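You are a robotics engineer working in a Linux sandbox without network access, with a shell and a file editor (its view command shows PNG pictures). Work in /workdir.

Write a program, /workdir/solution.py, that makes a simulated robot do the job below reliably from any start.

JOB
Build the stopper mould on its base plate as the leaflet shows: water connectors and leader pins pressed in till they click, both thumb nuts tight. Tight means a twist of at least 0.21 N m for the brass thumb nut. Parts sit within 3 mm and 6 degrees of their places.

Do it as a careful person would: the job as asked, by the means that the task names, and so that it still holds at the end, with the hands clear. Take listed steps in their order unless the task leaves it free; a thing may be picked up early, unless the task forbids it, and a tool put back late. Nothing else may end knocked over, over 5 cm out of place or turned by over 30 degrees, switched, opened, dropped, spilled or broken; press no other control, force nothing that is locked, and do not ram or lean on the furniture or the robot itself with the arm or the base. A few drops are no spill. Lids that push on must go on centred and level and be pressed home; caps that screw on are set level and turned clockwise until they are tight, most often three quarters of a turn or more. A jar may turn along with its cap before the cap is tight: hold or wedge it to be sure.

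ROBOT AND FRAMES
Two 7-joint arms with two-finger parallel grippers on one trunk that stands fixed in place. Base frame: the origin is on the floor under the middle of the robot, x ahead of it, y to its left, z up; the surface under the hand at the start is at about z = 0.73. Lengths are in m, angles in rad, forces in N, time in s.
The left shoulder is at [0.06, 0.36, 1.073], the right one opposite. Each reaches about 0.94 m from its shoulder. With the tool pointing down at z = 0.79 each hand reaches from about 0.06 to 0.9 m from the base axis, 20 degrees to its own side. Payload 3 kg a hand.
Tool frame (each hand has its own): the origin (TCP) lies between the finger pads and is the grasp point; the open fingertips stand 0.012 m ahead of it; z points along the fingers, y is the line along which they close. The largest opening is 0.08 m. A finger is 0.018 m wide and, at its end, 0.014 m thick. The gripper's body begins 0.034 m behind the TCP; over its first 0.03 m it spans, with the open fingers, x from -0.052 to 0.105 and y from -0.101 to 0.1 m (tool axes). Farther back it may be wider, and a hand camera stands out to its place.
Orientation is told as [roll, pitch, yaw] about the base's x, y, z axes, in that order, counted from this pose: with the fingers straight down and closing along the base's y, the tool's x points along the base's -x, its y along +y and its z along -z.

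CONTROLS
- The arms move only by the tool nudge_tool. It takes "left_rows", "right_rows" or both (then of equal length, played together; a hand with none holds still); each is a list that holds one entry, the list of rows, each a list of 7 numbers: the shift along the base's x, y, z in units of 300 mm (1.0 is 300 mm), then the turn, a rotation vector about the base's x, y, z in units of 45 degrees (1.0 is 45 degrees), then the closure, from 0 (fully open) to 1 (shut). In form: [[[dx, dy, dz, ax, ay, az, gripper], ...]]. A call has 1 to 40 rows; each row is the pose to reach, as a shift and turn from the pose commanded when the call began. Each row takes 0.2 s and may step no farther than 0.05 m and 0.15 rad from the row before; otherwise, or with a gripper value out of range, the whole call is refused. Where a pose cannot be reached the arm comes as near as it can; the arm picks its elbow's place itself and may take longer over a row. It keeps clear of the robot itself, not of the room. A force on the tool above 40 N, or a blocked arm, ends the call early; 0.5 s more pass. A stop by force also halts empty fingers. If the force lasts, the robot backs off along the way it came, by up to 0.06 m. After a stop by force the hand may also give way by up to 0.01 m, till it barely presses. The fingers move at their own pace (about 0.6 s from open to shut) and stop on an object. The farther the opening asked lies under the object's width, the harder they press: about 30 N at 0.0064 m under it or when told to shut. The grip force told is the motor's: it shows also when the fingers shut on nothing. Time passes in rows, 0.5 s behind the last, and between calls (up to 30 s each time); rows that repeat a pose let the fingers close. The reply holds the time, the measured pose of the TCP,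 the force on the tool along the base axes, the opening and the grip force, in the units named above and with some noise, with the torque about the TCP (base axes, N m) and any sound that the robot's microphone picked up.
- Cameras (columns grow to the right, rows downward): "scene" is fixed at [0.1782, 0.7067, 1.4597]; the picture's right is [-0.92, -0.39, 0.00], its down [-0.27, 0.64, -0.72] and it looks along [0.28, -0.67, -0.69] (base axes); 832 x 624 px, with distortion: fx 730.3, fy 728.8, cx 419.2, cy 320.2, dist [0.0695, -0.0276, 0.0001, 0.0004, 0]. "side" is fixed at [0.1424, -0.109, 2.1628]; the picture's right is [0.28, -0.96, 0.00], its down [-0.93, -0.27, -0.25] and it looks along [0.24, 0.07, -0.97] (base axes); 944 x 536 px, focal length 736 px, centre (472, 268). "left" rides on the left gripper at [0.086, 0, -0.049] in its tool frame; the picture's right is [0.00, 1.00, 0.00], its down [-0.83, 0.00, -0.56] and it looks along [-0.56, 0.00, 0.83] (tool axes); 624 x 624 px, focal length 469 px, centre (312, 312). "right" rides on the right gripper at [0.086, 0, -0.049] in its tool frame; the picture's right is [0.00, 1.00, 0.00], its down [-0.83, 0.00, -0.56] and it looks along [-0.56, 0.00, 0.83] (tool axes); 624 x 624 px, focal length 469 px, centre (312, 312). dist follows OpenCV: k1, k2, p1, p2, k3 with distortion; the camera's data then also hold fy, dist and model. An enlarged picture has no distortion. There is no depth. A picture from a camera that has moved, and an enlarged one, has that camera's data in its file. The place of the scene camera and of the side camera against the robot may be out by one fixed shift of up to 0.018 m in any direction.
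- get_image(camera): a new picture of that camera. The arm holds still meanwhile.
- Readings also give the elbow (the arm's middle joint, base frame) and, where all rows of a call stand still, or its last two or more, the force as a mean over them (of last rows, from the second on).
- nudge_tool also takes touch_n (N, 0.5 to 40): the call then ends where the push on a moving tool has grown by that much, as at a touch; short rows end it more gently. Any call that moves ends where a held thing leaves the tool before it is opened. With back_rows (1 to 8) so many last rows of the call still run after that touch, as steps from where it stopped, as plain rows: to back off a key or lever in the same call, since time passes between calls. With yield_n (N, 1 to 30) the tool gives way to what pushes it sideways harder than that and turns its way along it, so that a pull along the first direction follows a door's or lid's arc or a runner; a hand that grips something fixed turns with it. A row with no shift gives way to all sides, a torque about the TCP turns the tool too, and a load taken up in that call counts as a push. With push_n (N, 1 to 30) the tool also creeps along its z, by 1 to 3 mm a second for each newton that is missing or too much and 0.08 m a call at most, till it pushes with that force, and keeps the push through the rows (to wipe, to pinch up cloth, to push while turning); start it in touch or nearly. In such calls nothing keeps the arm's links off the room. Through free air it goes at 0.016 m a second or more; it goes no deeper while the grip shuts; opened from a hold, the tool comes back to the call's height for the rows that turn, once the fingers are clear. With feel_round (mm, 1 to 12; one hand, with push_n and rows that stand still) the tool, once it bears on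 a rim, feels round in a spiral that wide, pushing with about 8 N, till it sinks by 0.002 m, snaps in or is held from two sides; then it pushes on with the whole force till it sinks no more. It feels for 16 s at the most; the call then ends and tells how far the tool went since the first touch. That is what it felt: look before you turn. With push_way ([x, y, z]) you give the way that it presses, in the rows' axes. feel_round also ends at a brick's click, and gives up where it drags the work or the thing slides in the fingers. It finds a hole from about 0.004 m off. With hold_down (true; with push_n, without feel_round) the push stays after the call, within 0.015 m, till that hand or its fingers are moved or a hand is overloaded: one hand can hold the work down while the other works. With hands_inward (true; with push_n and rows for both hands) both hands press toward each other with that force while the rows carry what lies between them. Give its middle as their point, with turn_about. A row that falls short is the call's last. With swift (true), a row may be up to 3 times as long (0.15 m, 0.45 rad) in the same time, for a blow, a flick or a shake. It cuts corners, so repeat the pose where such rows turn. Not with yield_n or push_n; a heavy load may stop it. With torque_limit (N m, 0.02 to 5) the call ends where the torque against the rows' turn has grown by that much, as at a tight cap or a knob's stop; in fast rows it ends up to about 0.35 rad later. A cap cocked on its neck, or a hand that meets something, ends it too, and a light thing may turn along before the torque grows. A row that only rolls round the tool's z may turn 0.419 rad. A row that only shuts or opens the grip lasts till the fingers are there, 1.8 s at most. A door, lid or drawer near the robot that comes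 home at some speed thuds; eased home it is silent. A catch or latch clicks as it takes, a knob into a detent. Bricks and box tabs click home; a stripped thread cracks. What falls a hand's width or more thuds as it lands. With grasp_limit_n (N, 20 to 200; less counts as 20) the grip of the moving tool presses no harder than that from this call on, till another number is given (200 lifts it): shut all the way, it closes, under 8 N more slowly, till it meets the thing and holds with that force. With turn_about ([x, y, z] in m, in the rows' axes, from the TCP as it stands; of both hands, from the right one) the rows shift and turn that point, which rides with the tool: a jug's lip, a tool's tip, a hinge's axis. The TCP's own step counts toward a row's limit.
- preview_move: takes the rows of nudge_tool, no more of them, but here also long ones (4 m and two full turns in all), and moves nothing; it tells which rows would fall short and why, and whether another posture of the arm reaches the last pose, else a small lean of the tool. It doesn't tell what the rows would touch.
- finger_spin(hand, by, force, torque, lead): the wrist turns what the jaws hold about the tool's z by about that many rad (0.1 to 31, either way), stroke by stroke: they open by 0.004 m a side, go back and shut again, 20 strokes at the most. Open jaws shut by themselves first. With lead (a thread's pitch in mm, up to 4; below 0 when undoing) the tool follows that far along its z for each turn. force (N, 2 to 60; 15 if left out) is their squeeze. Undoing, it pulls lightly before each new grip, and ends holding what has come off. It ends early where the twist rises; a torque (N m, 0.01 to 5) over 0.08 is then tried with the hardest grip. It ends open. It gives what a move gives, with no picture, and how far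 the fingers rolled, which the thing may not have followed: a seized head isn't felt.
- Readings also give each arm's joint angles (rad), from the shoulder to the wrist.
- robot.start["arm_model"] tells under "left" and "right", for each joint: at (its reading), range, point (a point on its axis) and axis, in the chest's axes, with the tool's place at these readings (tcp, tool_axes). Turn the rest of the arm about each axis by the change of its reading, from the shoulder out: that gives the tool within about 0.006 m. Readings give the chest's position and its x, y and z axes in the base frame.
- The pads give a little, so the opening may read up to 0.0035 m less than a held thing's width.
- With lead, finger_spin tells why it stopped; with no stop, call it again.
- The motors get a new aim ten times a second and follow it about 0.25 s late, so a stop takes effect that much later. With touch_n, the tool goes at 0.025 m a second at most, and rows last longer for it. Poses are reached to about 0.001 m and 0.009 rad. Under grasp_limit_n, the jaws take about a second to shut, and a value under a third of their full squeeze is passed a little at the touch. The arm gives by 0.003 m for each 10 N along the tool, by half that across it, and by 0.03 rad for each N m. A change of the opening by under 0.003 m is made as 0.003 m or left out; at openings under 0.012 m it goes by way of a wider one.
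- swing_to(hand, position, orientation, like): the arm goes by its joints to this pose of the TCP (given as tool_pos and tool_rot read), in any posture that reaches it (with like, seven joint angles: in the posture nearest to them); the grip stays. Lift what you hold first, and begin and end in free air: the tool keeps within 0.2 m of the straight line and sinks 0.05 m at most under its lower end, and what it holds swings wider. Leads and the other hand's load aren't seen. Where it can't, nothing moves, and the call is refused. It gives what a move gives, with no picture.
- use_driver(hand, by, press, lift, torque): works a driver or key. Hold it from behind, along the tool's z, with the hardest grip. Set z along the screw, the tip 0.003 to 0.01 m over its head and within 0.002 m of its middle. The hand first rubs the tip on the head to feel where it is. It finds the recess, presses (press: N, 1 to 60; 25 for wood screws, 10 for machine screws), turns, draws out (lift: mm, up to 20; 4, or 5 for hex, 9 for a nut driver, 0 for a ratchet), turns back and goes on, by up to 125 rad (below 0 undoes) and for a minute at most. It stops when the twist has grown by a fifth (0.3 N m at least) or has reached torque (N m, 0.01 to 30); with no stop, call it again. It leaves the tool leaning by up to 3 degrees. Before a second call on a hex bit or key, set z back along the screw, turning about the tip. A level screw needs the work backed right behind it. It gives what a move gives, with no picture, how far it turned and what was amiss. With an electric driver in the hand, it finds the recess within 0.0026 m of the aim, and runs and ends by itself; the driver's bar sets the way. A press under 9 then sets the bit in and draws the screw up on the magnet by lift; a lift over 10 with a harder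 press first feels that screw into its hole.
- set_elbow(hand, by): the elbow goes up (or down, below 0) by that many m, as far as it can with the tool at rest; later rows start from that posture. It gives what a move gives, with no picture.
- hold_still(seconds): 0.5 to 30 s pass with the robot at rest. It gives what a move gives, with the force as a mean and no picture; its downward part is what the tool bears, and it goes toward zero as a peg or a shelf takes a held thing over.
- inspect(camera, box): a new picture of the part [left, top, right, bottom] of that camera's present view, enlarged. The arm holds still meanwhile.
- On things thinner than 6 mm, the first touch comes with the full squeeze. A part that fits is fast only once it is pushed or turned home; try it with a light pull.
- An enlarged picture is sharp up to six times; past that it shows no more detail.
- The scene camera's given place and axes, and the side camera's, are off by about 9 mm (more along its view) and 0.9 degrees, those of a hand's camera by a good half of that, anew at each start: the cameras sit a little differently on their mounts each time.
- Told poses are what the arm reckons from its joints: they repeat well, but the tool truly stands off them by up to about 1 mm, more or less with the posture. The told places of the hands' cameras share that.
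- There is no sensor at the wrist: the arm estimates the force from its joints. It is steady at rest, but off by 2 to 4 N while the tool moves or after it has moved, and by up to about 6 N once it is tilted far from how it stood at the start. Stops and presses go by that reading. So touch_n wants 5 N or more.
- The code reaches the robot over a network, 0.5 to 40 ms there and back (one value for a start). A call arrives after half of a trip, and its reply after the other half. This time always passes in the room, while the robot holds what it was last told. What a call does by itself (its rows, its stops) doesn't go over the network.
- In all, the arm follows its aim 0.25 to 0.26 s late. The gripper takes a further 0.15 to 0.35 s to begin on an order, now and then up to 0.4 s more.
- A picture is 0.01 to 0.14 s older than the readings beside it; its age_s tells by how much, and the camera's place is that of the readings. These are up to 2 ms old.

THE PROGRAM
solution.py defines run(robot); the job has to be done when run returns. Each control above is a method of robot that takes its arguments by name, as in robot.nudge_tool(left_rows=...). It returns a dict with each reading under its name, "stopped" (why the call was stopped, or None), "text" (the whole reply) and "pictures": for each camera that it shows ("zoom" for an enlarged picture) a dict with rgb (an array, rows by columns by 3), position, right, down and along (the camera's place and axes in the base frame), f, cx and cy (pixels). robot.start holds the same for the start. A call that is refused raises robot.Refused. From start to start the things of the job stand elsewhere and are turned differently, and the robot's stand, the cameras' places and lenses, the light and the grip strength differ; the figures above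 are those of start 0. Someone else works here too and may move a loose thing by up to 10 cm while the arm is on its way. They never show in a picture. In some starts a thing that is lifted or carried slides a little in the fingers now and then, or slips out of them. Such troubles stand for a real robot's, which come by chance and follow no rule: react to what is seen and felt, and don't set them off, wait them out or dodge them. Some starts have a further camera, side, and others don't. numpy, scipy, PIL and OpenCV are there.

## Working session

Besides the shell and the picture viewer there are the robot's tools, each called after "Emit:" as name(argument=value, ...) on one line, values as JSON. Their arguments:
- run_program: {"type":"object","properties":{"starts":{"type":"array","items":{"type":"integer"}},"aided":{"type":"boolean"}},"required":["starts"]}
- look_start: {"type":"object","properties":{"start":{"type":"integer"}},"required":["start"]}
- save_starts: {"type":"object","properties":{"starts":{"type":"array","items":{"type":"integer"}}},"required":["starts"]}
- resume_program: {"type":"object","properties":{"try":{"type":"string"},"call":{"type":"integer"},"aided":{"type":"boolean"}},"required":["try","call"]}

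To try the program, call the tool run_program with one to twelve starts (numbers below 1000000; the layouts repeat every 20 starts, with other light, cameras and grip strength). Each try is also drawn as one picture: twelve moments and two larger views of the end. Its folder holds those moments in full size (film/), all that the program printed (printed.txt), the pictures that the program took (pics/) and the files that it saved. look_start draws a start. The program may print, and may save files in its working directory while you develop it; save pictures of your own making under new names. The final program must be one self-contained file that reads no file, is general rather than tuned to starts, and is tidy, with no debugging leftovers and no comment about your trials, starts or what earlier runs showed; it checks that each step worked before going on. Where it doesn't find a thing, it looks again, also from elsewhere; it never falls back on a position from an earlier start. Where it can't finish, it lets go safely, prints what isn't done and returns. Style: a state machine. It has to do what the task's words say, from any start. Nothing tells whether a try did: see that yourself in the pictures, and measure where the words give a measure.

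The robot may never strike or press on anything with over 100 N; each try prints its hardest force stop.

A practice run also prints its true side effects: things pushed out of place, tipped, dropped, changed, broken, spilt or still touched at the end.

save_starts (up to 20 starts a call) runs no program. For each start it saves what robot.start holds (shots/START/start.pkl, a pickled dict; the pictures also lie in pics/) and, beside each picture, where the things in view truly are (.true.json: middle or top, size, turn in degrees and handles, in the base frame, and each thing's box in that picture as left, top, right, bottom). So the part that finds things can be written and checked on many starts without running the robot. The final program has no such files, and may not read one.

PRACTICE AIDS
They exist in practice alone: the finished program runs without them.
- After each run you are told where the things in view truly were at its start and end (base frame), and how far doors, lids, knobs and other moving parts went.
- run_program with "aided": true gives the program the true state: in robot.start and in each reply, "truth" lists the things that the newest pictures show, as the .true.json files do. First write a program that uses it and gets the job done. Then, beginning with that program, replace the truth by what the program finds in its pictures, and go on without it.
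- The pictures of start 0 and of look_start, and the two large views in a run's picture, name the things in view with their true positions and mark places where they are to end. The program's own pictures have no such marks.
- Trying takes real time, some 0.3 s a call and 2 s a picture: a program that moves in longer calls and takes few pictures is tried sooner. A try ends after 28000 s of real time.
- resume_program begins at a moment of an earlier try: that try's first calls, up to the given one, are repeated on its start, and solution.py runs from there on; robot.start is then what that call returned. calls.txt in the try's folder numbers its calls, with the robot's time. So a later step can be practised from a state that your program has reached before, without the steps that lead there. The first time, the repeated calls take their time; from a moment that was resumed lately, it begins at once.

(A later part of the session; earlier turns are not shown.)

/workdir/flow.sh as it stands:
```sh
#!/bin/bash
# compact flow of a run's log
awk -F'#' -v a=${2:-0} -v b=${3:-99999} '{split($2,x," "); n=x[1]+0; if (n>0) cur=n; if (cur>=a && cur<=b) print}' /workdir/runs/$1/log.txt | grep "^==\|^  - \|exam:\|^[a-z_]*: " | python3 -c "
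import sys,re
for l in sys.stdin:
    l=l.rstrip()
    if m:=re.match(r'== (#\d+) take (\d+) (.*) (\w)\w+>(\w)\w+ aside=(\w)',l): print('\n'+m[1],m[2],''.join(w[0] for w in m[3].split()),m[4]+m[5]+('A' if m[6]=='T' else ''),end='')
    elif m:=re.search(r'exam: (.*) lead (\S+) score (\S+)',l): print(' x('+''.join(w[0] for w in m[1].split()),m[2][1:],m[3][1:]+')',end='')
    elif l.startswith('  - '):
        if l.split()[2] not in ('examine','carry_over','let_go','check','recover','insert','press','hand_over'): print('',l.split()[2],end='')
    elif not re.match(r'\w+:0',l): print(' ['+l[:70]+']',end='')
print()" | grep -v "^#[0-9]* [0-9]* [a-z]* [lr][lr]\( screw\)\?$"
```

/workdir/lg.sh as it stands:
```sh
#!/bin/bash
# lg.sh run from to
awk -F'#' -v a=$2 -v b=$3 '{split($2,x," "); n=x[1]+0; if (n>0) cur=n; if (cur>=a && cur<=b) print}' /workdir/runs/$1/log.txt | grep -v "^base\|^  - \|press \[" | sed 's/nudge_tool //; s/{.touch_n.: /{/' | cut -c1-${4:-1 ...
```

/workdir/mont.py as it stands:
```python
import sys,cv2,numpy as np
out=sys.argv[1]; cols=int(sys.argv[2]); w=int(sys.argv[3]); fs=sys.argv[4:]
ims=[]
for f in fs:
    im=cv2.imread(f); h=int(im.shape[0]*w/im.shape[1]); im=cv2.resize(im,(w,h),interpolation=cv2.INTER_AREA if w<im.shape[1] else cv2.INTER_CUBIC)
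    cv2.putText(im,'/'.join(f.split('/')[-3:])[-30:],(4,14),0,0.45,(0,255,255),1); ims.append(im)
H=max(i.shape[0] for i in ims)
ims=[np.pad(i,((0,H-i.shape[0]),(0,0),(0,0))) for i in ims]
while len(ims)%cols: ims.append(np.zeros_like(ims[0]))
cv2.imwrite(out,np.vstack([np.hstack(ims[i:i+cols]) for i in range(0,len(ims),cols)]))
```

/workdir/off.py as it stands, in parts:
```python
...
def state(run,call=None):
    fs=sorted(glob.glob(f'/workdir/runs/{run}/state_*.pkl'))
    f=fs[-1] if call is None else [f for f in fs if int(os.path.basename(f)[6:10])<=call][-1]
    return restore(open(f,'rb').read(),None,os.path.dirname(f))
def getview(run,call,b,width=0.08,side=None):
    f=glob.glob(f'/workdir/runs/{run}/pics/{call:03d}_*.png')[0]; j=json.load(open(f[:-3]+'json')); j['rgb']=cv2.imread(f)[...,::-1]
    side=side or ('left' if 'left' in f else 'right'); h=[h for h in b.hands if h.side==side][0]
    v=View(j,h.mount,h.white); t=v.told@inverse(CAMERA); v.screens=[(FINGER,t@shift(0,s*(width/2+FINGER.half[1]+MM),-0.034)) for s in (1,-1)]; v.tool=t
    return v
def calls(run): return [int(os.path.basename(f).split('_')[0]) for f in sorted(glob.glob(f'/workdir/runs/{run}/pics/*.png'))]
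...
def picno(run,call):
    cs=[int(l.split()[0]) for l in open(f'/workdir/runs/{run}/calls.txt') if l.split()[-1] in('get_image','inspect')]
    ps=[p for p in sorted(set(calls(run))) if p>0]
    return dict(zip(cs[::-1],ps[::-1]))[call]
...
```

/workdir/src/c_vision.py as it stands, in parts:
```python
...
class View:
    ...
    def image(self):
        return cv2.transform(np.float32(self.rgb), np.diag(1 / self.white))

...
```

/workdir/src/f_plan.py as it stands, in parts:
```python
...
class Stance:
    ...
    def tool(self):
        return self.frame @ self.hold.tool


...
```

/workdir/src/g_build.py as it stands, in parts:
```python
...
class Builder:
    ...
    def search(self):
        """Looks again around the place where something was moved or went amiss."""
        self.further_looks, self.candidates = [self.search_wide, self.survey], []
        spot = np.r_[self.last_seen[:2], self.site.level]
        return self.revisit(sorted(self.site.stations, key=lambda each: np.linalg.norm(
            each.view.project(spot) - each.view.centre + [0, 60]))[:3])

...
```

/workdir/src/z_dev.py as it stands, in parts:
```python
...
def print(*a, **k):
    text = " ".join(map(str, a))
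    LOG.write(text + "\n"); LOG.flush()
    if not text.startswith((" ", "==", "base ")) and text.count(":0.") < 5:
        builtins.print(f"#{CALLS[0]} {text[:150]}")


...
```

Emit:
run_program(starts=[39,21,36,23,25,26,28,29])

```text
start 39: the program ran to its end; ended at 1547 s after 680 calls; force stops 0; side effects: none; picture: runs/027_start39/film.png
truly, at the start (base frame, m): black ejector plate middle [0.528, 0.439, 0.737], turned -15.0 degrees; red retainer plate middle [0.362, 0.147, 0.735], turned 99.0 degrees; silver core plate middle [0.543, 0.261, 0.739], turned -101.0 degrees; blue clamp plate middle [0.649, 0.288, 0.735], turned -88.0 degrees; ejector pin middle [0.64, -0.167, 0.779], turned -90.0 degrees; copper core middle [0.388, 0.011, 0.747], turned 49.0 degrees; ejector pin middle [0.64, -0.212, 0.779], turned -90.0 degrees; copper core middle [0.39, -0.294, 0.747], turned 88.0 degrees; ejector pin middle [0.64, -0.257, 0.779], turned -90.0 degrees; copper core middle [0.5, -0.182, 0.747], turned -177.0 degrees; yellow return spring middle [0.609, -0.352, 0.742], turned 55.0 degrees; green riser block middle [0.352, 0.279, 0.755], turned 121.0 degrees; yellow return spring middle [0.742, -0.26, 0.742], turned 118.0 degrees; green riser block middle [0.657, 0.089, 0.755], turned -140.0 degrees; black leader pin middle [0.402, -0.137, 0.738], turned -137.0 degrees; brass thumb nut middle [0.411, -0.075, 0.744], turned -127.0 degrees
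truly, at the end (base frame, m): black ejector plate middle [0.51, 0.01, 0.753], turned -90.0 degrees; red retainer plate middle [0.51, 0.01, 0.765], turned 90.0 degrees; silver core plate middle [0.51, 0.01, 0.805], turned -90.0 degrees; blue clamp plate middle [0.51, 0.009, 0.819], turned -90.0 degrees; ejector pin middle [0.51, 0.01, 0.798], turned -70.0 degrees; copper core middle [0.51, -0.016, 0.825], turned 114.0 degrees; ejector pin middle [0.51, 0.036, 0.798], turned -50.0 degrees; copper core middle [0.51, 0.035, 0.825], turned 114.0 degrees; ejector pin middle [0.51, -0.016, 0.798], turned -50.0 degrees; copper core middle [0.51, 0.01, 0.825], turned -172.0 degrees; yellow return spring middle [0.51, -0.04, 0.782], turned 105.0 degrees; green riser block middle [0.51, -0.076, 0.771], turned 90.0 degrees; yellow return spring middle [0.51, 0.06, 0.782], turned 149.0 degrees; green riser block middle [0.51, 0.096, 0.771], turned -90.0 degrees; black leader pin middle [0.51, 0.06, 0.821], turned 91.0 degrees; brass thumb nut middle [0.51, 0.096, 0.838], turned -56.0 degrees
#253 hand_over: the left hand does not hold the red connector as it should
#533 take: the copper core is not where it was
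#680 The mould is built.

start 21: the program ran to its end; ended at 1537 s after 686 calls; force stops 0; side effects: none; picture: runs/027_start21/film.png
truly, at the start (base frame, m): black ejector plate middle [0.255, 0.207, 0.737], turned 71.0 degrees; red retainer plate middle [0.354, 0.262, 0.735], turned -91.0 degrees; silver core plate middle [0.46, 0.313, 0.739], turned -106.0 degrees; blue clamp plate middle [0.58, 0.425, 0.735], turned 86.0 degrees; ejector pin middle [0.54, -0.117, 0.779], turned -90.0 degrees; copper core middle [0.231, -0.339, 0.747], turned 76.0 degrees; ejector pin middle [0.54, -0.162, 0.779], turned -90.0 degrees; copper core middle [0.304, -0.227, 0.747], turned -152.0 degrees; ejector pin middle [0.54, -0.207, 0.779], turned -90.0 degrees; copper core middle [0.346, -0.145, 0.747], turned 137.0 degrees; yellow return spring middle [0.559, 0.166, 0.742], turned -134.0 degrees; green riser block middle [0.423, 0.503, 0.755], turned -124.0 degrees; yellow return spring middle [0.59, -0.115, 0.742], turned 113.0 degrees; green riser block middle [0.309, 0.467, 0.755], turned 119.0 degrees; black leader pin middle [0.388, -0.232, 0.738], turned 117.0 degrees; brass thumb nut middle [0.252, -0.144, 0.744], turned 103.0 degrees
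truly, at the end (base frame, m): black ejector plate middle [0.41, 0.06, 0.753], turned 90.0 degrees; red retainer plate middle [0.41, 0.06, 0.765], turned -90.0 degrees; silver core plate middle [0.41, 0.06, 0.805], turned -90.0 degrees; blue clamp plate middle [0.41, 0.06, 0.819], turned 90.0 degrees; ejector pin middle [0.41, 0.06, 0.798], turned -71.0 degrees; copper core middle [0.41, 0.034, 0.825], turned -3.0 degrees; ejector pin middle [0.41, 0.086, 0.798], turned -51.0 degrees; copper core middle [0.41, 0.086, 0.825], turned -112.0 degrees; ejector pin middle [0.41, 0.034, 0.798], turned -71.0 degrees; copper core middle [0.41, 0.06, 0.825], turned -172.0 degrees; yellow return spring middle [0.41, 0.11, 0.783], turned 175.0 degrees; green riser block middle [0.411, 0.146, 0.771], turned 91.0 degrees; yellow return spring middle [0.41, 0.01, 0.783], turned -160.0 degrees; green riser block middle [0.41, -0.026, 0.771], turned 90.0 degrees; black leader pin middle [0.41, 0.11, 0.821], turned 100.0 degrees; brass thumb nut middle [0.41, -0.026, 0.838], turned -164.0 degrees
#77 the right arm could not swing (it found no way there; nothing moved)
#151 take: the left arm could not swing (it found no way there; nothing moved)
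#178 hand_over: the right hand does not hold the red connector as it should
#326 carry_over: the right arm's swing was cut short (stopped (right hand): the held thing left the tool; the commanded pose is now the measured one)
#600 carry_over: the left hand was held up (stopped in row 5 (left hand): the held thing left the tool; the commanded pose is now the measured one)
#686 The mould is built.

start 36: the program ran to its end; ended at 1311 s after 793 calls; force stops 0; side effects: none; picture: runs/027_start36/film.png
truly, at the start (base frame, m): black ejector plate middle [0.242, 0.183, 0.737], turned -77.0 degrees; red retainer plate middle [0.379, 0.294, 0.735], turned -95.0 degrees; silver core plate middle [0.482, 0.362, 0.739], turned -75.0 degrees; blue clamp plate middle [0.569, 0.12, 0.735], turned -91.0 degrees; ejector pin middle [0.54, -0.117, 0.779], turned -90.0 degrees; copper core middle [0.412, -0.402, 0.747], turned -1.0 degrees; ejector pin middle [0.54, -0.162, 0.779], turned -90.0 degrees; copper core middle [0.347, -0.18, 0.747], turned 173.0 degrees; ejector pin middle [0.54, -0.207, 0.779], turned -90.0 degrees; copper core middle [0.295, -0.066, 0.747], turned -166.0 degrees; yellow return spring middle [0.365, -0.257, 0.742], turned -101.0 degrees; green riser block middle [0.258, 0.403, 0.755], turned 1.0 degrees; yellow return spring middle [0.497, 0.043, 0.742], turned 151.0 degrees; green riser block middle [0.392, 0.421, 0.755], turned -1.0 degrees; black leader pin middle [0.308, 0.013, 0.738], turned 88.0 degrees; brass thumb nut middle [0.22, 0.006, 0.744], turned -32.0 degrees
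truly, at the end (base frame, m): black ejector plate middle [0.41, 0.06, 0.753], turned 90.0 degrees; red retainer plate middle [0.379, 0.294, 0.735], turned -95.0 degrees; silver core plate middle [0.482, 0.362, 0.739], turned -75.0 degrees; blue clamp plate middle [0.569, 0.12, 0.735], turned -91.0 degrees; ejector pin middle [0.515, -0.037, 0.774], turned 5.0 degrees; copper core middle [0.412, -0.402, 0.747], turned -1.0 degrees; ejector pin middle [0.275, 0.202, 0.774], turned -35.0 degrees; copper core middle [0.347, -0.18, 0.747], turned 173.0 degrees; ejector pin middle [0.381, -0.113, 0.774], turned -36.0 degrees; copper core middle [0.295, -0.066, 0.747], turned -166.0 degrees; yellow return spring middle [0.365, -0.257, 0.742], turned -101.0 degrees; green riser block middle [0.258, 0.403, 0.755], turned 1.0 degrees; yellow return spring middle [0.497, 0.043, 0.742], turned 151.0 degrees; green riser block middle [0.392, 0.421, 0.755], turned -1.0 degrees; black leader pin middle [0.308, 0.013, 0.738], turned 88.0 degrees; brass thumb nut middle [0.22, 0.006, 0.744], turned -32.0 degrees
#130 insert: the right hand was held up (stopped in row 1 (right hand): the held thing left the tool; the commanded pose is now the measured one)
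#141 check: the blue connector is not at its place
#296 carry_over: the right arm's swing was cut short (stopped (right hand): the held thing left the tool; the commanded pose is now the measured one)
#388 insert: the ejector pin does not go in
#420 insert: the ejector pin does not go in
#449 carry_over: the right hand does not hold the ejector pin as it should
#458 check: the ejector pin sits 7 mm too high
#506 insert: the ejector pin does not go in
#542 insert: the ejector pin does not go in
#603 insert: the ejector pin does not go in
#639 insert: the ejector pin does not go in
#692 insert: the ejector pin does not go in
#724 insert: the ejector pin does not go in
#785 insert: the ejector pin does not go in
#793 Not done: ejector pin, ejector pin, ejector pin, red retainer plate, return spring, return spring, riser block, riser block, silver core plate, leader

start 23: the program ran to its end; ended at 1463 s after 602 calls; force stops 0; side effects: none; picture: runs/027_start23/film.png
truly, at the start (base frame, m): black ejector plate middle [0.384, 0.329, 0.737], turned -92.0 degrees; red retainer plate middle [0.481, 0.297, 0.735], turned 105.0 degrees; silver core plate middle [0.576, 0.347, 0.739], turned -86.0 degrees; blue clamp plate middle [0.736, 0.406, 0.735], turned -93.0 degrees; ejector pin middle [0.64, -0.117, 0.779], turned -90.0 degrees; copper core middle [0.402, -0.049, 0.747], turned -162.0 degrees; ejector pin middle [0.64, -0.162, 0.779], turned -90.0 degrees; copper core middle [0.678, -0.232, 0.747], turned 46.0 degrees; ejector pin middle [0.64, -0.207, 0.779], turned -90.0 degrees; copper core middle [0.413, -0.124, 0.747], turned -166.0 degrees; yellow return spring middle [0.617, 0.165, 0.742], turned 94.0 degrees; green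 riser block middle [0.445, 0.456, 0.755], turned -108.0 degrees; yellow return spring middle [0.379, 0.004, 0.742], turned -170.0 degrees; green riser block middle [0.374, 0.127, 0.755], turned 6.0 degrees; black leader pin middle [0.362, -0.342, 0.738], turned -175.0 degrees; brass thumb nut middle [0.662, 0.065, 0.744], turned -167.0 degrees
truly, at the end (base frame, m): black ejector plate middle [0.51, 0.06, 0.753], turned -90.0 degrees; red retainer plate middle [0.51, 0.059, 0.765], turned 90.0 degrees; silver core plate middle [0.51, 0.06, 0.805], turned -90.0 degrees; blue clamp plate middle [0.51, 0.059, 0.819], turned -90.0 degrees; ejector pin middle [0.51, 0.06, 0.798], turned -71.0 degrees; copper core middle [0.51, 0.033, 0.825], turned -113.0 degrees; ejector pin middle [0.51, 0.086, 0.798], turned -72.0 degrees; copper core middle [0.51, 0.059, 0.825], turned 136.0 degrees; ejector pin middle [0.51, 0.034, 0.798], turned -71.0 degrees; copper core middle [0.51, 0.085, 0.825], turned -137.0 degrees; yellow return spring middle [0.51, 0.11, 0.783], turned 40.0 degrees; green riser block middle [0.51, -0.026, 0.771], turned -90.0 degrees; yellow return spring middle [0.51, 0.01, 0.783], turned 180.0 degrees; green riser block middle [0.51, 0.146, 0.771], turned -90.0 degrees; black leader pin middle [0.51, 0.01, 0.821], turned 96.0 degrees; brass thumb nut middle [0.51, -0.026, 0.838], turned -77.0 degrees
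#255 take: the left hand was held up (stopped in row 7 (left hand): the held thing left the tool; the commanded pose is now the measured one)
#554 take: the left hand was held up (stopped in row 7 (left hand): the held thing left the tool; the commanded pose is now the measured one)
#573 pr:0.80 lr:0.77 tn:0.94
#602 The mould is built.

start 25: the program ran to its end; ended at 2295 s after 1516 calls; force stops 0; side effects: none; picture: runs/027_start25/film.png
truly, at the start (base frame, m): black ejector plate middle [0.461, 0.254, 0.737], turned -84.0 degrees; red retainer plate middle [0.75, 0.07, 0.735], turned 38.0 degrees; silver core plate middle [0.65, 0.324, 0.739], turned -90.0 degrees; blue clamp plate middle [0.732, 0.349, 0.735], turned -88.0 degrees; ejector pin middle [0.74, -0.117, 0.779], turned -90.0 degrees; copper core middle [0.435, -0.02, 0.747], turned -144.0 degrees; ejector pin middle [0.74, -0.162, 0.779], turned -90.0 degrees; copper core middle [0.455, 0.081, 0.747], turned 71.0 degrees; ejector pin middle [0.74, -0.207, 0.779], turned -90.0 degrees; copper core middle [0.512, -0.174, 0.747], turned 79.0 degrees; yellow return spring middle [0.697, -0.069, 0.742], turned -57.0 degrees; green riser block middle [0.552, 0.529, 0.755], turned 82.0 degrees; yellow return spring middle [0.48, -0.104, 0.742], turned 48.0 degrees; green riser block middle [0.52, 0.383, 0.755], turned 16.0 degrees; black leader pin middle [0.577, -0.334, 0.738], turned 150.0 degrees; brass thumb nut middle [0.563, -0.124, 0.744], turned -122.0 degrees
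truly, at the end (base frame, m): black ejector plate middle [0.61, 0.06, 0.753], turned -90.0 degrees; red retainer plate middle [0.61, 0.06, 0.765], turned 90.0 degrees; silver core plate middle [0.61, 0.06, 0.805], turned -90.0 degrees; blue clamp plate middle [0.732, 0.349, 0.735], turned -88.0 degrees; ejector pin middle [0.61, 0.034, 0.798], turned -70.0 degrees; copper core middle [0.61, 0.061, 0.825], turned -114.0 degrees; ejector pin middle [0.61, 0.086, 0.798], turned -70.0 degrees; copper core middle [0.151, 0.107, 0.055], turned -3.0 degrees; ejector pin middle [0.61, 0.06, 0.798], turned -49.0 degrees; copper core middle [0.61, 0.086, 0.825], turned 108.0 degrees; yellow return spring middle [0.61, 0.01, 0.783], turned -66.0 degrees; green riser block middle [0.61, -0.026, 0.771], turned 89.0 degrees; yellow return spring middle [0.61, 0.11, 0.783], turned 75.0 degrees; green riser block middle [0.61, 0.146, 0.771], turned -90.0 degrees; black leader pin middle [0.61, 0.01, 0.821], turned -28.0 degrees; brass thumb nut middle [0.563, -0.124, 0.744], turned -122.0 degrees
#481 carry_over: the left hand was held up (stopped in row 4 (left hand): the held thing left the tool; the commanded pose is now the measured one)
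#604 choose: no copper core is to be seen
#683 choose: no copper core is to be seen
#767 choose: no copper core is to be seen
#863 choose: no copper core is to be seen
#955 choose: no copper core is to be seen
#1045 choose: no copper core is to be seen
#1149 choose: no copper core is to be seen
#1245 choose: no copper core is to be seen
#1335 choose: no copper core is to be seen
#1431 choose: no copper core is to be seen
#1515 choose: no copper core is to be seen
#1516 Not done: copper core, blue clamp plate, thumb nut, thumb nut

start 26: the program ran to its end; ended at 1371 s after 576 calls; force stops 0; side effects: none; picture: runs/027_start26/film.png
truly, at the start (base frame, m): black ejector plate middle [0.416, 0.281, 0.737], turned -94.0 degrees; red retainer plate middle [0.51, 0.23, 0.735], turned -91.0 degrees; silver core plate middle [0.588, 0.271, 0.739], turned -88.0 degrees; blue clamp plate middle [0.777, 0.353, 0.735], turned 153.0 degrees; ejector pin middle [0.69, -0.167, 0.779], turned -90.0 degrees; copper core middle [0.442, -0.057, 0.747], turned -145.0 degrees; ejector pin middle [0.69, -0.212, 0.779], turned -90.0 degrees; copper core middle [0.649, -0.436, 0.747], turned 158.0 degrees; ejector pin middle [0.69, -0.257, 0.779], turned -90.0 degrees; copper core middle [0.728, 0.024, 0.747], turned -17.0 degrees; yellow return spring middle [0.656, -0.048, 0.742], turned -97.0 degrees; green riser block middle [0.43, 0.059, 0.755], turned -137.0 degrees; yellow return spring middle [0.454, -0.346, 0.742], turned -72.0 degrees; green riser block middle [0.42, 0.416, 0.755], turned -63.0 degrees; black leader pin middle [0.762, -0.247, 0.738], turned 114.0 degrees; brass thumb nut middle [0.456, -0.157, 0.744], turned -47.0 degrees
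truly, at the end (base frame, m): black ejector plate middle [0.56, 0.01, 0.753], turned -90.0 degrees; red retainer plate middle [0.56, 0.01, 0.765], turned -90.0 degrees; silver core plate middle [0.56, 0.01, 0.805], turned -90.0 degrees; blue clamp plate middle [0.56, 0.011, 0.819], turned 90.0 degrees; ejector pin middle [0.56, 0.01, 0.798], turned -71.0 degrees; copper core middle [0.56, -0.016, 0.825], turned -70.0 degrees; ejector pin middle [0.56, -0.016, 0.798], turned -49.0 degrees; copper core middle [0.56, 0.036, 0.825], turned 151.0 degrees; ejector pin middle [0.56, 0.036, 0.798], turned -50.0 degrees; copper core middle [0.56, 0.011, 0.825], turned -87.0 degrees; yellow return spring middle [0.56, 0.06, 0.783], turned -166.0 degrees; green riser block middle [0.56, 0.096, 0.771], turned -90.0 degrees; yellow return spring middle [0.56, -0.04, 0.783], turned -21.0 degrees; green riser block middle [0.56, -0.076, 0.771], turned -90.0 degrees; black leader pin middle [0.56, -0.04, 0.822], turned -91.0 degrees; brass thumb nut middle [0.56, 0.096, 0.838], turned -37.0 degrees
#226 take: the right hand was held up (stopped in row 7 (right hand): the held thing left the tool; the commanded pose is now the measured one)
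#576 The mould is built.

start 28: the program ran to its end; ended at 1740 s after 770 calls; force stops 0; side effects: none; picture: runs/027_start28/film.png
truly, at the start (base frame, m): black ejector plate middle [0.312, 0.23, 0.737], turned 92.0 degrees; red retainer plate middle [0.412, 0.298, 0.735], turned -88.0 degrees; silver core plate middle [0.524, 0.328, 0.739], turned -85.0 degrees; blue clamp plate middle [0.616, 0.287, 0.735], turned 88.0 degrees; ejector pin middle [0.59, -0.117, 0.779], turned -90.0 degrees; copper core middle [0.569, 0.101, 0.747], turned -108.0 degrees; ejector pin middle [0.59, -0.162, 0.779], turned -90.0 degrees; copper core middle [0.339, -0.058, 0.747], turned 146.0 degrees; ejector pin middle [0.59, -0.207, 0.779], turned -90.0 degrees; copper core middle [0.384, -0.117, 0.747], turned 123.0 degrees; yellow return spring middle [0.599, 0.022, 0.742], turned 55.0 degrees; green riser block middle [0.324, 0.424, 0.755], turned -157.0 degrees; yellow return spring middle [0.387, -0.212, 0.742], turned -86.0 degrees; green riser block middle [0.417, 0.42, 0.755], turned -170.0 degrees; black leader pin middle [0.452, -0.276, 0.738], turned -81.0 degrees; brass thumb nut middle [0.72, -0.154, 0.744], turned 137.0 degrees
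truly, at the end (base frame, m): black ejector plate middle [0.46, 0.06, 0.753], turned 90.0 degrees; red retainer plate middle [0.46, 0.06, 0.765], turned -90.0 degrees; silver core plate middle [0.46, 0.06, 0.805], turned -90.0 degrees; blue clamp plate middle [0.459, 0.06, 0.819], turned -90.0 degrees; ejector pin middle [0.46, 0.06, 0.798], turned -71.0 degrees; copper core middle [0.46, 0.06, 0.825], turned -178.0 degrees; ejector pin middle [0.46, 0.086, 0.798], turned -75.0 degrees; copper core middle [0.46, 0.034, 0.825], turned 176.0 degrees; ejector pin middle [0.46, 0.034, 0.798], turned -71.0 degrees; copper core middle [0.46, 0.086, 0.825], turned 112.0 degrees; yellow return spring middle [0.46, 0.11, 0.783], turned 76.0 degrees; green riser block middle [0.459, -0.026, 0.771], turned 90.0 degrees; yellow return spring middle [0.46, 0.01, 0.783], turned -56.0 degrees; green riser block middle [0.46, 0.146, 0.771], turned 90.0 degrees; black leader pin middle [0.46, 0.11, 0.822], turned 102.0 degrees; brass thumb nut middle [0.46, 0.146, 0.838], turned 168.0 degrees
#145 hand_over: the left hand was held up (stopped in row 4 (left hand): the held thing left the tool; the commanded pose is now the measured one)
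#289 carry_over: the right hand was held up (stopped in row 5 (right hand): the held thing left the tool; the commanded pose is now the measured one)
#495 take: the left hand was held up (stopped in row 12 (left hand): the force on the tool changed by as much as was asked; the commanded pose now lies on 
#770 The mould is built.

start 29: the program ran to its end; ended at 1810 s after 709 calls; force stops 0; side effects: none; picture: runs/027_start29/film.png
truly, at the start (base frame, m): black ejector plate middle [0.738, 0.522, 0.737], turned -165.0 degrees; red retainer plate middle [0.443, 0.418, 0.735], turned -123.0 degrees; silver core plate middle [0.594, 0.422, 0.739], turned -89.0 degrees; blue clamp plate middle [0.69, 0.307, 0.735], turned -103.0 degrees; ejector pin middle [0.69, -0.017, 0.779], turned -90.0 degrees; copper core middle [0.438, 0.017, 0.747], turned 91.0 degrees; ejector pin middle [0.69, -0.062, 0.779], turned -90.0 degrees; copper core middle [0.549, -0.252, 0.747], turned 91.0 degrees; ejector pin middle [0.69, -0.107, 0.779], turned -90.0 degrees; copper core middle [0.518, -0.095, 0.747], turned 104.0 degrees; yellow return spring middle [0.661, 0.07, 0.742], turned 124.0 degrees; green riser block middle [0.411, 0.566, 0.755], turned 151.0 degrees; yellow return spring middle [0.387, 0.161, 0.742], turned -7.0 degrees; green riser block middle [0.545, 0.603, 0.755], turned -36.0 degrees; black leader pin middle [0.509, -0.198, 0.738], turned -6.0 degrees; brass thumb nut middle [0.486, -0.151, 0.744], turned -116.0 degrees
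truly, at the end (base frame, m): black ejector plate middle [0.56, 0.16, 0.753], turned 90.0 degrees; red retainer plate middle [0.56, 0.16, 0.765], turned 90.0 degrees; silver core plate middle [0.56, 0.16, 0.805], turned -90.0 degrees; blue clamp plate middle [0.56, 0.16, 0.819], turned -90.0 degrees; ejector pin middle [0.56, 0.16, 0.798], turned -89.0 degrees; copper core middle [0.56, 0.186, 0.825], turned 132.0 degrees; ejector pin middle [0.56, 0.186, 0.798], turned -70.0 degrees; copper core middle [0.56, 0.134, 0.825], turned 113.0 degrees; ejector pin middle [0.56, 0.134, 0.798], turned -29.0 degrees; copper core middle [0.56, 0.16, 0.825], turned 133.0 degrees; yellow return spring middle [0.56, 0.21, 0.783], turned 111.0 degrees; green riser block middle [0.56, 0.075, 0.771], turned 90.0 degrees; yellow return spring middle [0.56, 0.11, 0.783], turned -17.0 degrees; green riser block middle [0.56, 0.246, 0.771], turned -88.0 degrees; black leader pin middle [0.56, 0.11, 0.821], turned -65.0 degrees; brass thumb nut middle [0.56, 0.246, 0.838], turned -92.0 degrees
#250 carry_over: the right hand was held up (stopped in row 4 (right hand): the held thing left the tool; the commanded pose is now the measured one)
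#368 carry_over: the left hand was held up (stopped in row 5 (left hand): the held thing left the tool; the commanded pose is now the measured one)
#709 The mould is built.
```

```bash
cd /workdir; for s in 39 21 36 23 25 26 28 29; do echo "--- $s"; bash flow.sh 027_start$s | sed 's/ locate_base survey.*//' | cut -c1-420 | grep -v "^$" | head -24; done
```

```text
--- 39
#166 0 bc rrA set_aside search x(bc .00 .88) x(rc .24 .86)
#236 1 rc rl [hand_over: the left hand does not hold the red connector as it should]
#529 14 cc rr [take: the copper core is not where it was] search x(cc .00 .00) x(cc .92 .92)
#652 19 tn rr screw finish
--- 21
#146 1 rc lr [take: the left arm could not swing (it found no way there; nothing mov] search
#161 1 rc lr [hand_over: the right hand does not hold the red connector as it should] set_aside search
#316 7 rs rr [carry_over: the right arm's swing was cut short (stopped (right hand):] search x(rs .00 .00) x(rs .96 .93)
#474 13 lp rrA set_aside search x(lp .00 .82)
#591 17 bcp ll [carry_over: the left hand was held up (stopped in row 5 (left hand): t] search x(bcp .00 .98)
#659 19 tn ll screw finish
--- 36
#106 0 bc lr [insert: the right hand was held up (stopped in row 1 (right hand): the] [check: the blue connector is not at its place] search x(bc .00 .00) x(bc .49 .85)
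#165 0 bc rrA set_aside search
#222 1 rc llA set_aside search x(rc .00 .84)
#285 2 bep rr [carry_over: the right arm's swing was cut short (stopped (right hand):] search x(bep .00 .00) x(bep .37 .85)
#348 3 ep rr [insert: the ejector pin does not go in] [insert: the ejector pin does not go in] set_aside search
#437 3 ep rr [carry_over: the right hand does not hold the ejector pin as it should] [check: the ejector pin sits 7 mm too high] search
#467 3 ep rr [insert: the ejector pin does not go in] [insert: the ejector pin does not go in] set_aside search x(ep .00 .76)
#564 3 ep rr [insert: the ejector pin does not go in] [insert: the ejector pin does not go in] set_aside search
#654 3 ep rr [insert: the ejector pin does not go in] [insert: the ejector pin does not go in] set_aside search x(ep .00 .73)
#746 3 ep rr [insert: the ejector pin does not go in] finish
--- 23
#246 6 rrp ll [take: the left hand was held up (stopped in row 7 (left hand): the hel] search x(rrp .00 .96)
#547 19 tn ll [take: the left hand was held up (stopped in row 7 (left hand): the hel] search x(tn .00 .94)
#573 19 tn rr screw finish
--- 25
#392 13 lp rrA set_aside search x(lp .00 .77)
#472 15 cc ll [carry_over: the left hand was held up (stopped in row 4 (left hand): t] search x(cc .00 .00) x(cc .21 .09) search_wide x(cc .23 .09) survey x(cc .23 .21) x(cc .22 .13) x(cc .22 .15) x(cc .21 .02)
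#587 15 cc ll [choose: no copper core is to be seen] search search_wide x(cc .26 .07) survey x(cc .20 .05) x(cc .22 .14) [choose: no copper core is to be seen] search search_wide survey x(cc .22 .03) x(cc .21 .13) x(cc .30 .07) x(cc .21 .30) [choose: no copper core is to be seen] search x(cc .21 .09) search_wide x(cc .24 .08) survey x(cc .22 .02) x(cc .21 .25) x(cc .23 .17) x(cc .22 .16) [choose: no copper core is to
--- 26
#218 4 ep rr [take: the right hand was held up (stopped in row 7 (right hand): the h] search
#549 19 tn rr screw finish
--- 28
#108 0 bc llA set_aside search x(bc .00 .89)
#136 0 bc lr [hand_over: the left hand was held up (stopped in row 4 (left hand): th] search x(bc .00 .02) x(bc .66 .90)
#200 1 rc llA set_aside search
#224 1 rc rrA set_aside search
#280 2 bep rr [carry_over: the right hand was held up (stopped in row 5 (right hand):] search x(bep .00 .84)
#489 11 scp ll [take: the left hand was held up (stopped in row 12 (left hand): the fo] search x(scp .00 .32) x(scp .53 .89)
#643 16 cc ll shove search x(bcp .00 .91) shove search x(bcp .00 .96)
#742 19 tn rr screw finish
--- 29
#108 0 bc llA set_aside search
#240 4 ep rr [carry_over: the right hand was held up (stopped in row 4 (right hand):] search x(ep .00 .41) x(ep .40 .25) x(ep .38 .40) x(ep .38 .31) search_wide x(ep .45 .19) x(ep .41 .84)
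#359 6 rrp ll [carry_over: the left hand was held up (stopped in row 5 (left hand): t] search x(rrp .00 .98)
#678 19 tn rr screw finish
```

```bash
cd /workdir; for r in runs/02[67]_start*; do python3 - $r <<'E'
import sys,re
L=open(sys.argv[1]+'/log.txt').read().splitlines(); last=None;n=0;part=None
for l in L:
    if l.startswith('== '): part=' '.join(l.split()[3:-1]); n+=1
    m=re.search(r"#(\d+) t=(\d+) (\w+) (\w+) (\{.*?\}) z=([\d.]+) F=\[.*?\] w=([\d.]+) g=([\d.]+)(.*)",l)
    if not m: continue
    if 'left the tool' in l: print(sys.argv[1][5:],f'take{n}',part,'#'+m[1],m[3],m[5],'z',m[6],'w',m[7],'g',m[8],'| dt since grip',int(m[2])-last[0],'z0',last[1],'w0',last[2],'g0',last[3], re.sub(r".*commanded pose is now the measured one|the held thing left the tool; the commanded pose is now the measured one","",m[9])[:60])
    elif m[5]=='{}' and float(m[8])>15 and m[3]=='nudge_tool': last=(int(m[2]),m[6],m[7],m[8])
E
done
```

```text
026_start30 take14 12 leader pin left>left #400 nudge_tool {} z 0.7832 w 0.0 g 21.2 | dt since grip 8 z0 0.7434 w0 0.0399 g0 42.8  
026_start34 take23 16 copper core right>right #634 nudge_tool {} z 0.9359 w 0.0 g 22.4 | dt since grip 4 z0 0.7592 w0 0.0159 g0 27.8  {'heard': 'thud'}
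027_start21 take10 7 return spring right>right #326 swing_to {} z 0.996 w 0.0 g 22.2 | dt since grip 5 z0 0.757 w0 0.0232 g0 27.8  {'heard': 'thud'}
027_start21 take22 17 blue clamp plate left>left #600 nudge_tool {} z 0.9636 w 0.029 g 0.1 | dt since grip 4 z0 0.744 w0 0.0559 g0 28.5  {'heard': 'thud'}
027_start23 take7 6 red retainer plate left>left #255 nudge_tool {'touch_n': 20} z 0.773 w 0.0404 g 0.1 | dt since grip 2 z0 0.7433 w0 0.0558 g0 23.7  
027_start23 take21 19 thumb nut left>left #554 nudge_tool {'touch_n': 20} z 0.7867 w 0.0 g 19.0 | dt since grip 2 z0 0.7601 w0 0.0274 g0 23.9  
027_start25 take17 15 copper core left>left #481 nudge_tool {} z 0.9181 w 0.0 g 22.8 | dt since grip 3 z0 0.759 w0 0.0149 g0 29.2  
027_start26 take5 4 ejector pin right>right #226 nudge_tool {'touch_n': 20} z 0.8459 w 0.0 g 29.1 | dt since grip 2 z0 0.8156 w0 0.0072 g0 38.4  
027_start28 take2 0 blue connector left>right #145 nudge_tool {} z 0.9287 w 0.0 g 28.7 | dt since grip 4 z0 0.7437 w0 0.0166 g0 37.0  {'heard': 'thud'}
027_start28 take7 2 black ejector plate right>right #289 nudge_tool {} z 0.9608 w 0.0 g 28.7 | dt since grip 3 z0 0.7473 w0 0.0558 g0 36.9  {'heard': 'thud'}
027_start29 take6 4 ejector pin right>right #250 nudge_tool {} z 0.9842 w 0.0 g 33.4 | dt since grip 4 z0 0.8159 w0 0.0072 g0 43.1  {'heard': 'thud'}
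027_start29 take9 6 red retainer plate left>left #368 nudge_tool {} z 0.9466 w 0.0 g 30.1 | dt since grip 3 z0 0.7436 w0 0.0556 g0 43.0  {'heard': 'thud'}
027_start36 take1 0 blue connector left>right #130 nudge_tool {} z 0.8015 w 0.0 g 29.5 | dt since grip 17 z0 1.0183 w0 0.0075 g0 41.2  
027_start36 take6 2 black ejector plate right>right #296 swing_to {} z 0.9644 w 0.0095 g 0.1 | dt since grip 5 z0 0.7478 w0 0.0556 g0 41.2  {'heard': 'thud'}
027_start36 take9 3 ejector pin right>right #448 nudge_tool {'touch_n': 8} z 0.8604 w 0.0 g 31.2 | dt since grip 11 z0 0.8169 w0 0.0072 g0 41.4  
```

```bash
cd /workdir; bash lg.sh 027_start36 106 141 190; echo; bash lg.sh 027_start36 296 362 170 | grep -v "^.*:0.*:0.*:0"; ls runs/027_start36/dev_0{12,13,31,32,33,34,35}*
```

```text
    #106 exam: blue connector lead 0.59 score 0.86 at [ 376.13 -325.48  738.35] rise 0.00 moved [-0.11 -0.04  0.  ]
rb:0.89 bep:0.88 bcp:0.85 rb:0.85 rrp:0.84 scp:0.80 pr:0.78 lr:0.78 ep:0.76 ep:0.70 ep:0.67 tn:0.93 tn:0.94 rs:0.96 rs:0.96 cc:0.91 cc:0.91 cc:0.92 rc:0.85 lp:0.78 lp:0.83 bc:0.86
== #106 take 0 blue connector left>right aside=False
    #110 take: score 0.92 edges 0.92 moved [-0.51  0.56  0.  ] turn 0.1
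    #112 t=173 left {8} z=0.7443 F=[1.6, -0.3, 0.8] w=0.026 g=0.1  
    #113 t=175 left {} z=0.7442 F=[1.7, -0.3, 0.7] w=0.0165 g=40.8  
    #114 t=176 left {20} z=0.7741 F=[2.2, -1.7, -0.6] w=0.0165 g=41.1  
    #120 held: near 0.78 far 0.78 [1.75 1.07] shift [ 0.92  1.42 -0.45] turn 1.1
    #122 t=192 right {8} z=1.018 F=[-1.0, -0.3, -0.2] w=0.0213 g=0.0  
    #123 t=193 right {} z=1.0183 F=[-1.9, -0.1, 0.4] w=0.0075 g=41.2  
    #124 t=194 left {} z=1.01 F=[-0.7, 1.5, -3.8] w=0.0295 g=0.1  
    #128 t=208 right {8} z=0.8015 F=[-1.7, -2.4, 0.9] w=0.0079 g=0.1  
    #129 held: near 0.23 far 0.27 [1.16 3.93] shift [ 0.7  -0.41 -0.08] turn 0.2
    #130 t=210 right {} z=0.8015 F=[-1.7, -2.2, 0.8] w=0.0 g=29.5 the held thing left the tool; the commanded pose is now the measured one 
insert: the right hand was held up (stopped in row 1 (right hand): the held thing left the tool; the commanded pose is now the measured one)
    #132 t=212 right {} z=0.8015 F=[-1.7, -2.3, 0.8] w=0.0081 g=0.1  
    #134 check: score 0.21 shift [ 0.07  0.03 12.34] tilt 0.7 base [-0.05  0.05  0.27]
    #138 check: score 0.14 shift [-0.01  0.01  2.95] tilt 0.1 base [0.02 0.02 0.37]
    #141 check: score 0.07 shift [0.02 0.   3.12] tilt 0.1 base [-0.14  0.25  0.58]
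check: the blue connector is not at its place

    #296 t=500 swing_to right {} z=0.9644 F=[1.4, -3.0, -1.3] w=0.0095 g=0.1 the held thing left the tool; the commanded pose is now the measured one {'heard': 'thud'}
carry_over: the right arm's swing was cut short (stopped (right hand): the held thing left the tool; the commanded pose is now the measured one)
    #297 t=501 right {} z=0.9648 F=[2.4, -2.7, 0.5] w=0.0 g=28.7  
    #298 t=502 right {} z=0.9648 F=[2.4, -2.6, 0.5] w=0.0081 g=0.0  
    #314 exam: black ejector plate lead 1.00 score 0.00 at [242.02 182.52 736.55] rise 1.00 moved [-0.95  0.03  0.  ]
    #321 exam: black ejector plate lead 0.37 score 0.85 at [459.83  38.9  756.94] rise -0.99 moved [-0.46 -0.94  4.4 ]
== #321 take 2 black ejector plate right>left aside=False
    #324 take: score 0.92 edges 0.92 moved [-0.57  0.31  0.  ] turn 0.0
    #326 t=550 right {8} z=0.7658 F=[-0.6, -3.1, 1.9] w=0.0636 g=0.6  
    #327 t=552 right {} z=0.7658 F=[-1.3, -4.0, -0.8] w=0.0556 g=41.2  
    #328 t=554 right {20} z=0.7954 F=[0.2, -2.6, -5.2] w=0.0556 g=41.5  
    #334 held: near 0.62 far 0.63 [1.25 0.15] shift [-0.7  -1.    0.06] turn 0.2
    #336 t=569 left {8} z=1.0281 F=[-2.5, 5.2, -5.1] w=0.068 g=0.1  
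    #337 t=570 left {} z=1.0283 F=[-2.1, 4.9, -4.5] w=0.0556 g=41.1  
    #338 t=572 right {} z=1.0092 F=[0.0, -0.2, -3.8] w=0.0677 g=0.0  
    #342 t=586 left {8} z=0.8268 F=[1.5, -0.1, 1.1] w=0.0556 g=40.9  
    #343 held: near 0.59 far 0.59 [0.71 0.14] shift [-0.3   0.38  0.54] turn 0.2
    #345 t=590 left {10} z=0.8037 F=[0.7, -1.8, 0.0] w=0.0556 g=40.9  
    short -1.1
    #346 t=591 left {} z=0.8047 F=[0.6, -2.0, -0.6] w=0.0647 g=0.1  
    #348 check: score 0.69 shift [ 0.1   0.29 -0.44] tilt 0.3 base [-0.26 -0.5  -0.08]
== #348 take 3 ejector pin right>right aside=False
    #353 take: score 0.85 edges 0.85 moved [-0.17  0.57  0.  ] turn 0.0
    #355 t=607 right {8} z=0.8168 F=[0.9, -2.4, -1.2] w=0.0157 g=0.0  
    #356 t=608 right {} z=0.8167 F=[1.0, -2.2, -1.0] w=0.0072 g=40.8  
    #357 t=610 right {20} z=0.8468 F=[-0.3, -1.8, -2.3] w=0.007 g=40.9  
    #360 t=621 right {8} z=0.8557 F=[-1.9, -2.8, -1.1] w=0.007 g=41.2  
    #361 held: near 0.62 far 0.62 [0.52 0.45] shift [ 0.46 -0.21  0.13] turn 0.4
runs/027_start36/dev_0120_held.jpg
runs/027_start36/dev_0129_held.jpg
runs/027_start36/dev_0134_check.jpg
runs/027_start36/dev_0138_check.jpg
runs/027_start36/dev_0314_exam.jpg
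runs/027_start36/dev_0321_exam.jpg
runs/027_start36/dev_0324_take.jpg
runs/027_start36/dev_0334_held.jpg
runs/027_start36/dev_0343_held.jpg
runs/027_start36/dev_0348_check.jpg
runs/027_start36/dev_0353_take.jpg
```

```bash
cd /workdir; r=runs/027_start36; python3 mont.py v/m1.png 3 460 $r/dev_0321_exam.jpg $r/dev_0324_take.jpg $r/dev_0334_held.jpg $r/dev_0343_held.jpg $r/dev_0348_check.jpg $r/dev_0129_held.jpg; sed -n 123,131p $r/calls.txt
```

```text
123 192.9 s nudge_tool
124 194.2 s nudge_tool
125 195.5 s nudge_tool
126 197.6 s swing_to
127 200.2 s swing_to
128 207.5 s nudge_tool
129 207.5 s get_image
130 209.5 s nudge_tool
131 210.4 s nudge_tool
```

View /workdir/v/m1.png

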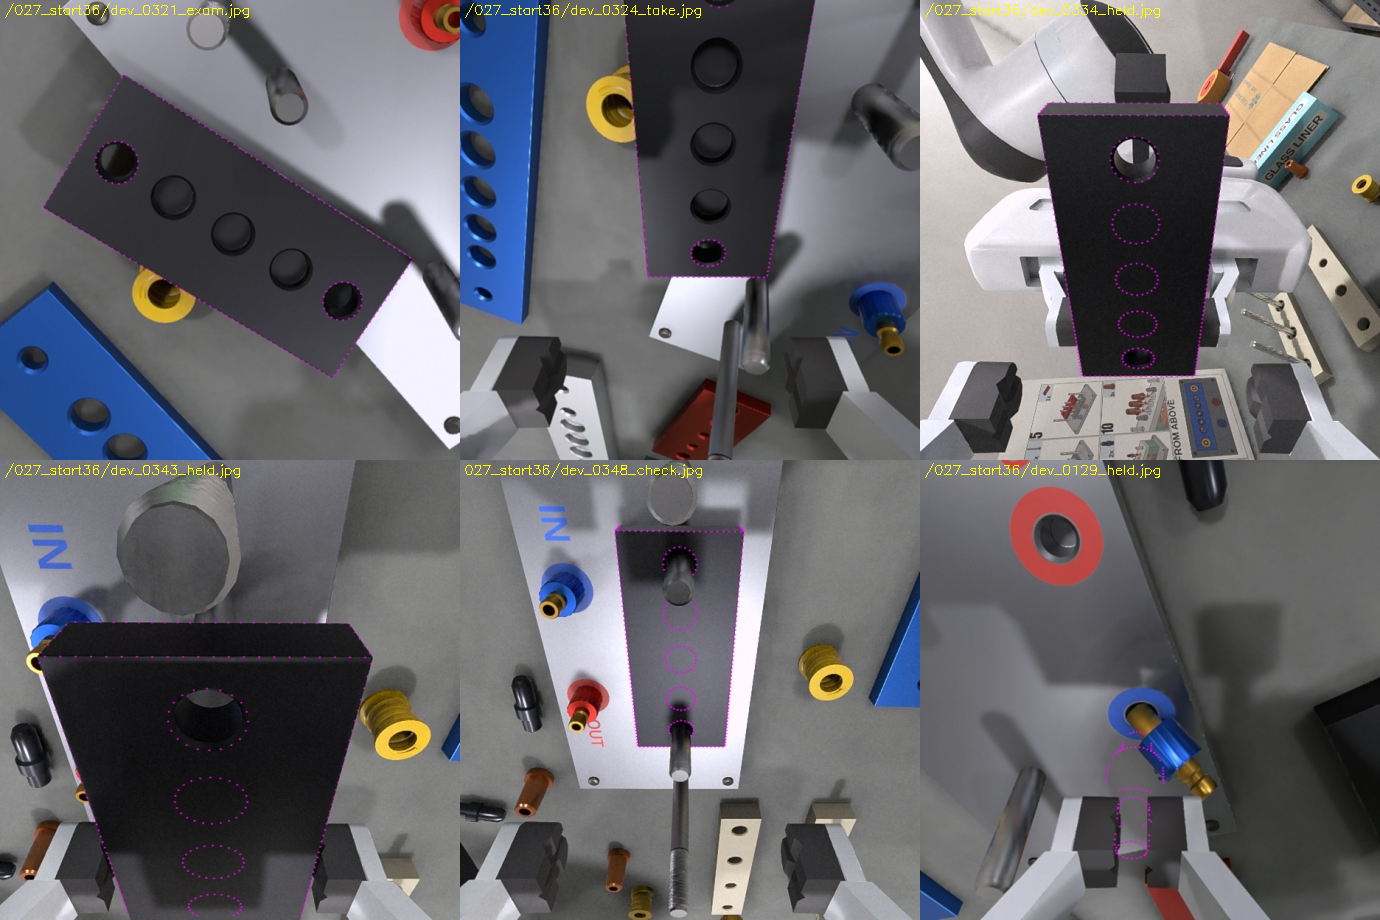

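```bash
cd /workdir; bash lg.sh 027_start39 240 262 150; echo; bash lg.sh 027_start21 146 182 150 | grep -v "^.*:0.*:0.*:0" | tail -16;  echo; bash lg.sh 027_start28 489 520 170 | grep -v "^.*:0.*:0.*:0"; ls runs/027_start39/dev_02[45]* runs/027_start21/dev_017*
```

```text
    #240 take: score 0.89 edges 0.89 moved [ 0.04 -0.47  0.  ] turn 0.1
    #242 t=396 right {8} z=0.7442 F=[0.9, -1.5, -0.3] w=0.026 g=0.2  
    #243 t=397 right {} z=0.7441 F=[1.0, -1.3, -0.2] w=0.0167 g=25.3  
    #244 t=399 right {20} z=0.7742 F=[2.0, -0.7, -0.6] w=0.0167 g=24.8  
    #250 held: near 0.74 far 0.74 [0.95 0.34] shift [ 0.33  0.37 -0.8 ] turn 0.3
    #252 t=416 left {8} z=1.0186 F=[0.0, 1.6, 4.5] w=0.0207 g=0.0  
    #253 t=417 left {} z=1.0187 F=[-0.2, 1.5, 4.9] w=0.0164 g=25.1  
hand_over: the left hand does not hold the red connector as it should
    #255 t=419 left {} z=1.0187 F=[0.2, 1.6, 4.6] w=0.0244 g=0.1  
    #262 held: near 0.72 far 0.72 [0.3  0.31] shift [ 0.24  0.07 -0.16] turn 0.3

    #146 check: score 0.85 shift [-0.01 -0.07  0.07] tilt 0.2 base [-0.01  0.    0.33]
== #146 take 1 red connector left>right aside=False
take: the left arm could not swing (it found no way there; nothing moved)
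== #161 take 1 red connector left>right aside=False
    #165 take: score 0.95 edges 0.95 moved [-0.   -0.54  0.  ] turn 0.2
    #167 t=256 left {8} z=0.7459 F=[0.7, 1.0, -1.3] w=0.0258 g=0.0  
    #168 t=257 left {} z=0.7458 F=[0.5, 0.5, -0.9] w=0.0168 g=27.9  
    #169 t=259 left {20} z=0.7756 F=[0.7, 0.7, -1.5] w=0.0168 g=28.1  
    #175 held: near 0.77 far 0.77 [1.25 0.81] shift [ 0.71  0.76 -0.69] turn 0.8
    #177 t=274 right {8} z=1.0158 F=[-0.1, 0.2, -0.7] w=0.0207 g=0.0  
    #178 t=275 right {} z=1.0159 F=[-1.1, 0.5, 0.0] w=0.0163 g=28.6  
hand_over: the right hand does not hold the red connector as it should
    #180 t=277 right {} z=1.016 F=[-0.6, 0.6, -0.5] w=0.0244 g=0.1  

    #489 check: score 0.80 shift [-0.08 -0.17 -0.79] tilt 0.5 base [ 1.16  0.42 -0.09]
== #489 take 11 silver core plate left>left aside=False
    #493 take: score 0.90 edges 0.90 moved [ 0.58 -0.76  0.  ] turn 0.2
    #495 t=867 left {8} z=0.7603 F=[0.7, -0.2, 2.0] w=0.0648 g=0.2 TOUCH 
take: the left hand was held up (stopped in row 12 (left hand): the force on the tool changed by as much as was asked; the commanded pose now lies on the row's line, as f
    #511 exam: silver core plate lead 1.00 score 0.32 at [532.6  358.91 737.74] rise 1.00 moved [ 8.78 30.65 -0.28]
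    #517 exam: silver core plate lead 0.53 score 0.89 at [527.29 413.18 738.01] rise 1.00 moved [-0.12  0.17  0.  ]
== #517 take 11 silver core plate left>left aside=False
    #520 take: score 0.90 edges 0.90 moved [ 0.23 -0.24  0.  ] turn 0.1
runs/027_start21/dev_0175_held.jpg
runs/027_start39/dev_0240_take.jpg
runs/027_start39/dev_0250_held.jpg
```

```bash
cd /workdir; cat > /tmp/a.py <<'E'
exec(open('off.py').read())
ims=[]
for run,c in (('027_start39',249),('027_start21',173)):
    b=state(run,c+1)
    cs=[int(l.split()[0]) for l in open(f'/workdir/runs/{run}/calls.txt') if l.split()[-1]=='get_image' and abs(int(l.split()[0])-c)<4]
    print(run,cs,b.taking.hold.tool[:3,3]*1e3,b.taking.hold.tool[:3,2],b.placing.hold.tool[:3,3]*1e3,b.placing.hold.width)
    for k in cs:
        v=getview(run,picno(run,k),b); ims.append(cv2.resize(np.uint8(np.clip(v.image[200:560,130:490,::-1],0,255)),None,fx=1,fy=1))
cv2.imwrite('v/m1.png',np.hstack(ims))
E
python3 /tmp/a.py; grep -h -A3 "held:" runs/02[67]*/log.txt | grep "z=1.0" | grep "{} " | awk '{print $(NF-1)}' | sort | uniq -c | tr '\n' ' '
```

```text
027_start39 [249, 250] [-5.9  0.  17. ] [ 1.  0. -0.] [ 0.  0. 41.] 0.009000000000000001
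027_start21 [170, 171] [-7.82  0.   15.47] [0.97 0.   0.26] [ 0.  0. 41.] 0.009000000000000001
      1 w=0.0072       1 w=0.0073       2 w=0.0075       3 w=0.0076       3 w=0.0077       6 w=0.0078       3 w=0.0079       3 w=0.008       2 w=0.0081       1 w=0.0105       1 w=0.0107       7 w=0.0108       4 w=0.0109       3 w=0.011       3 w=0.0111       1 w=0.0112       1 w=0.0147       1 w=0.0163       1 w=0.0164       1 w=0.0195       1 w=0.0204       1 w=0.0244       1 w=0.0274       5 w=0.0276       5 w=0.0277       5 w=0.0278       1 w=0.0279       1 w=0.0285       3 w=0.0294       6 w=0.0295       5 w=0.0296       7 w=0.0297       1 w=0.0298       1 w=0.0299       1 w=0.0344       1 w=0.0556       1 w=0.0677 
```

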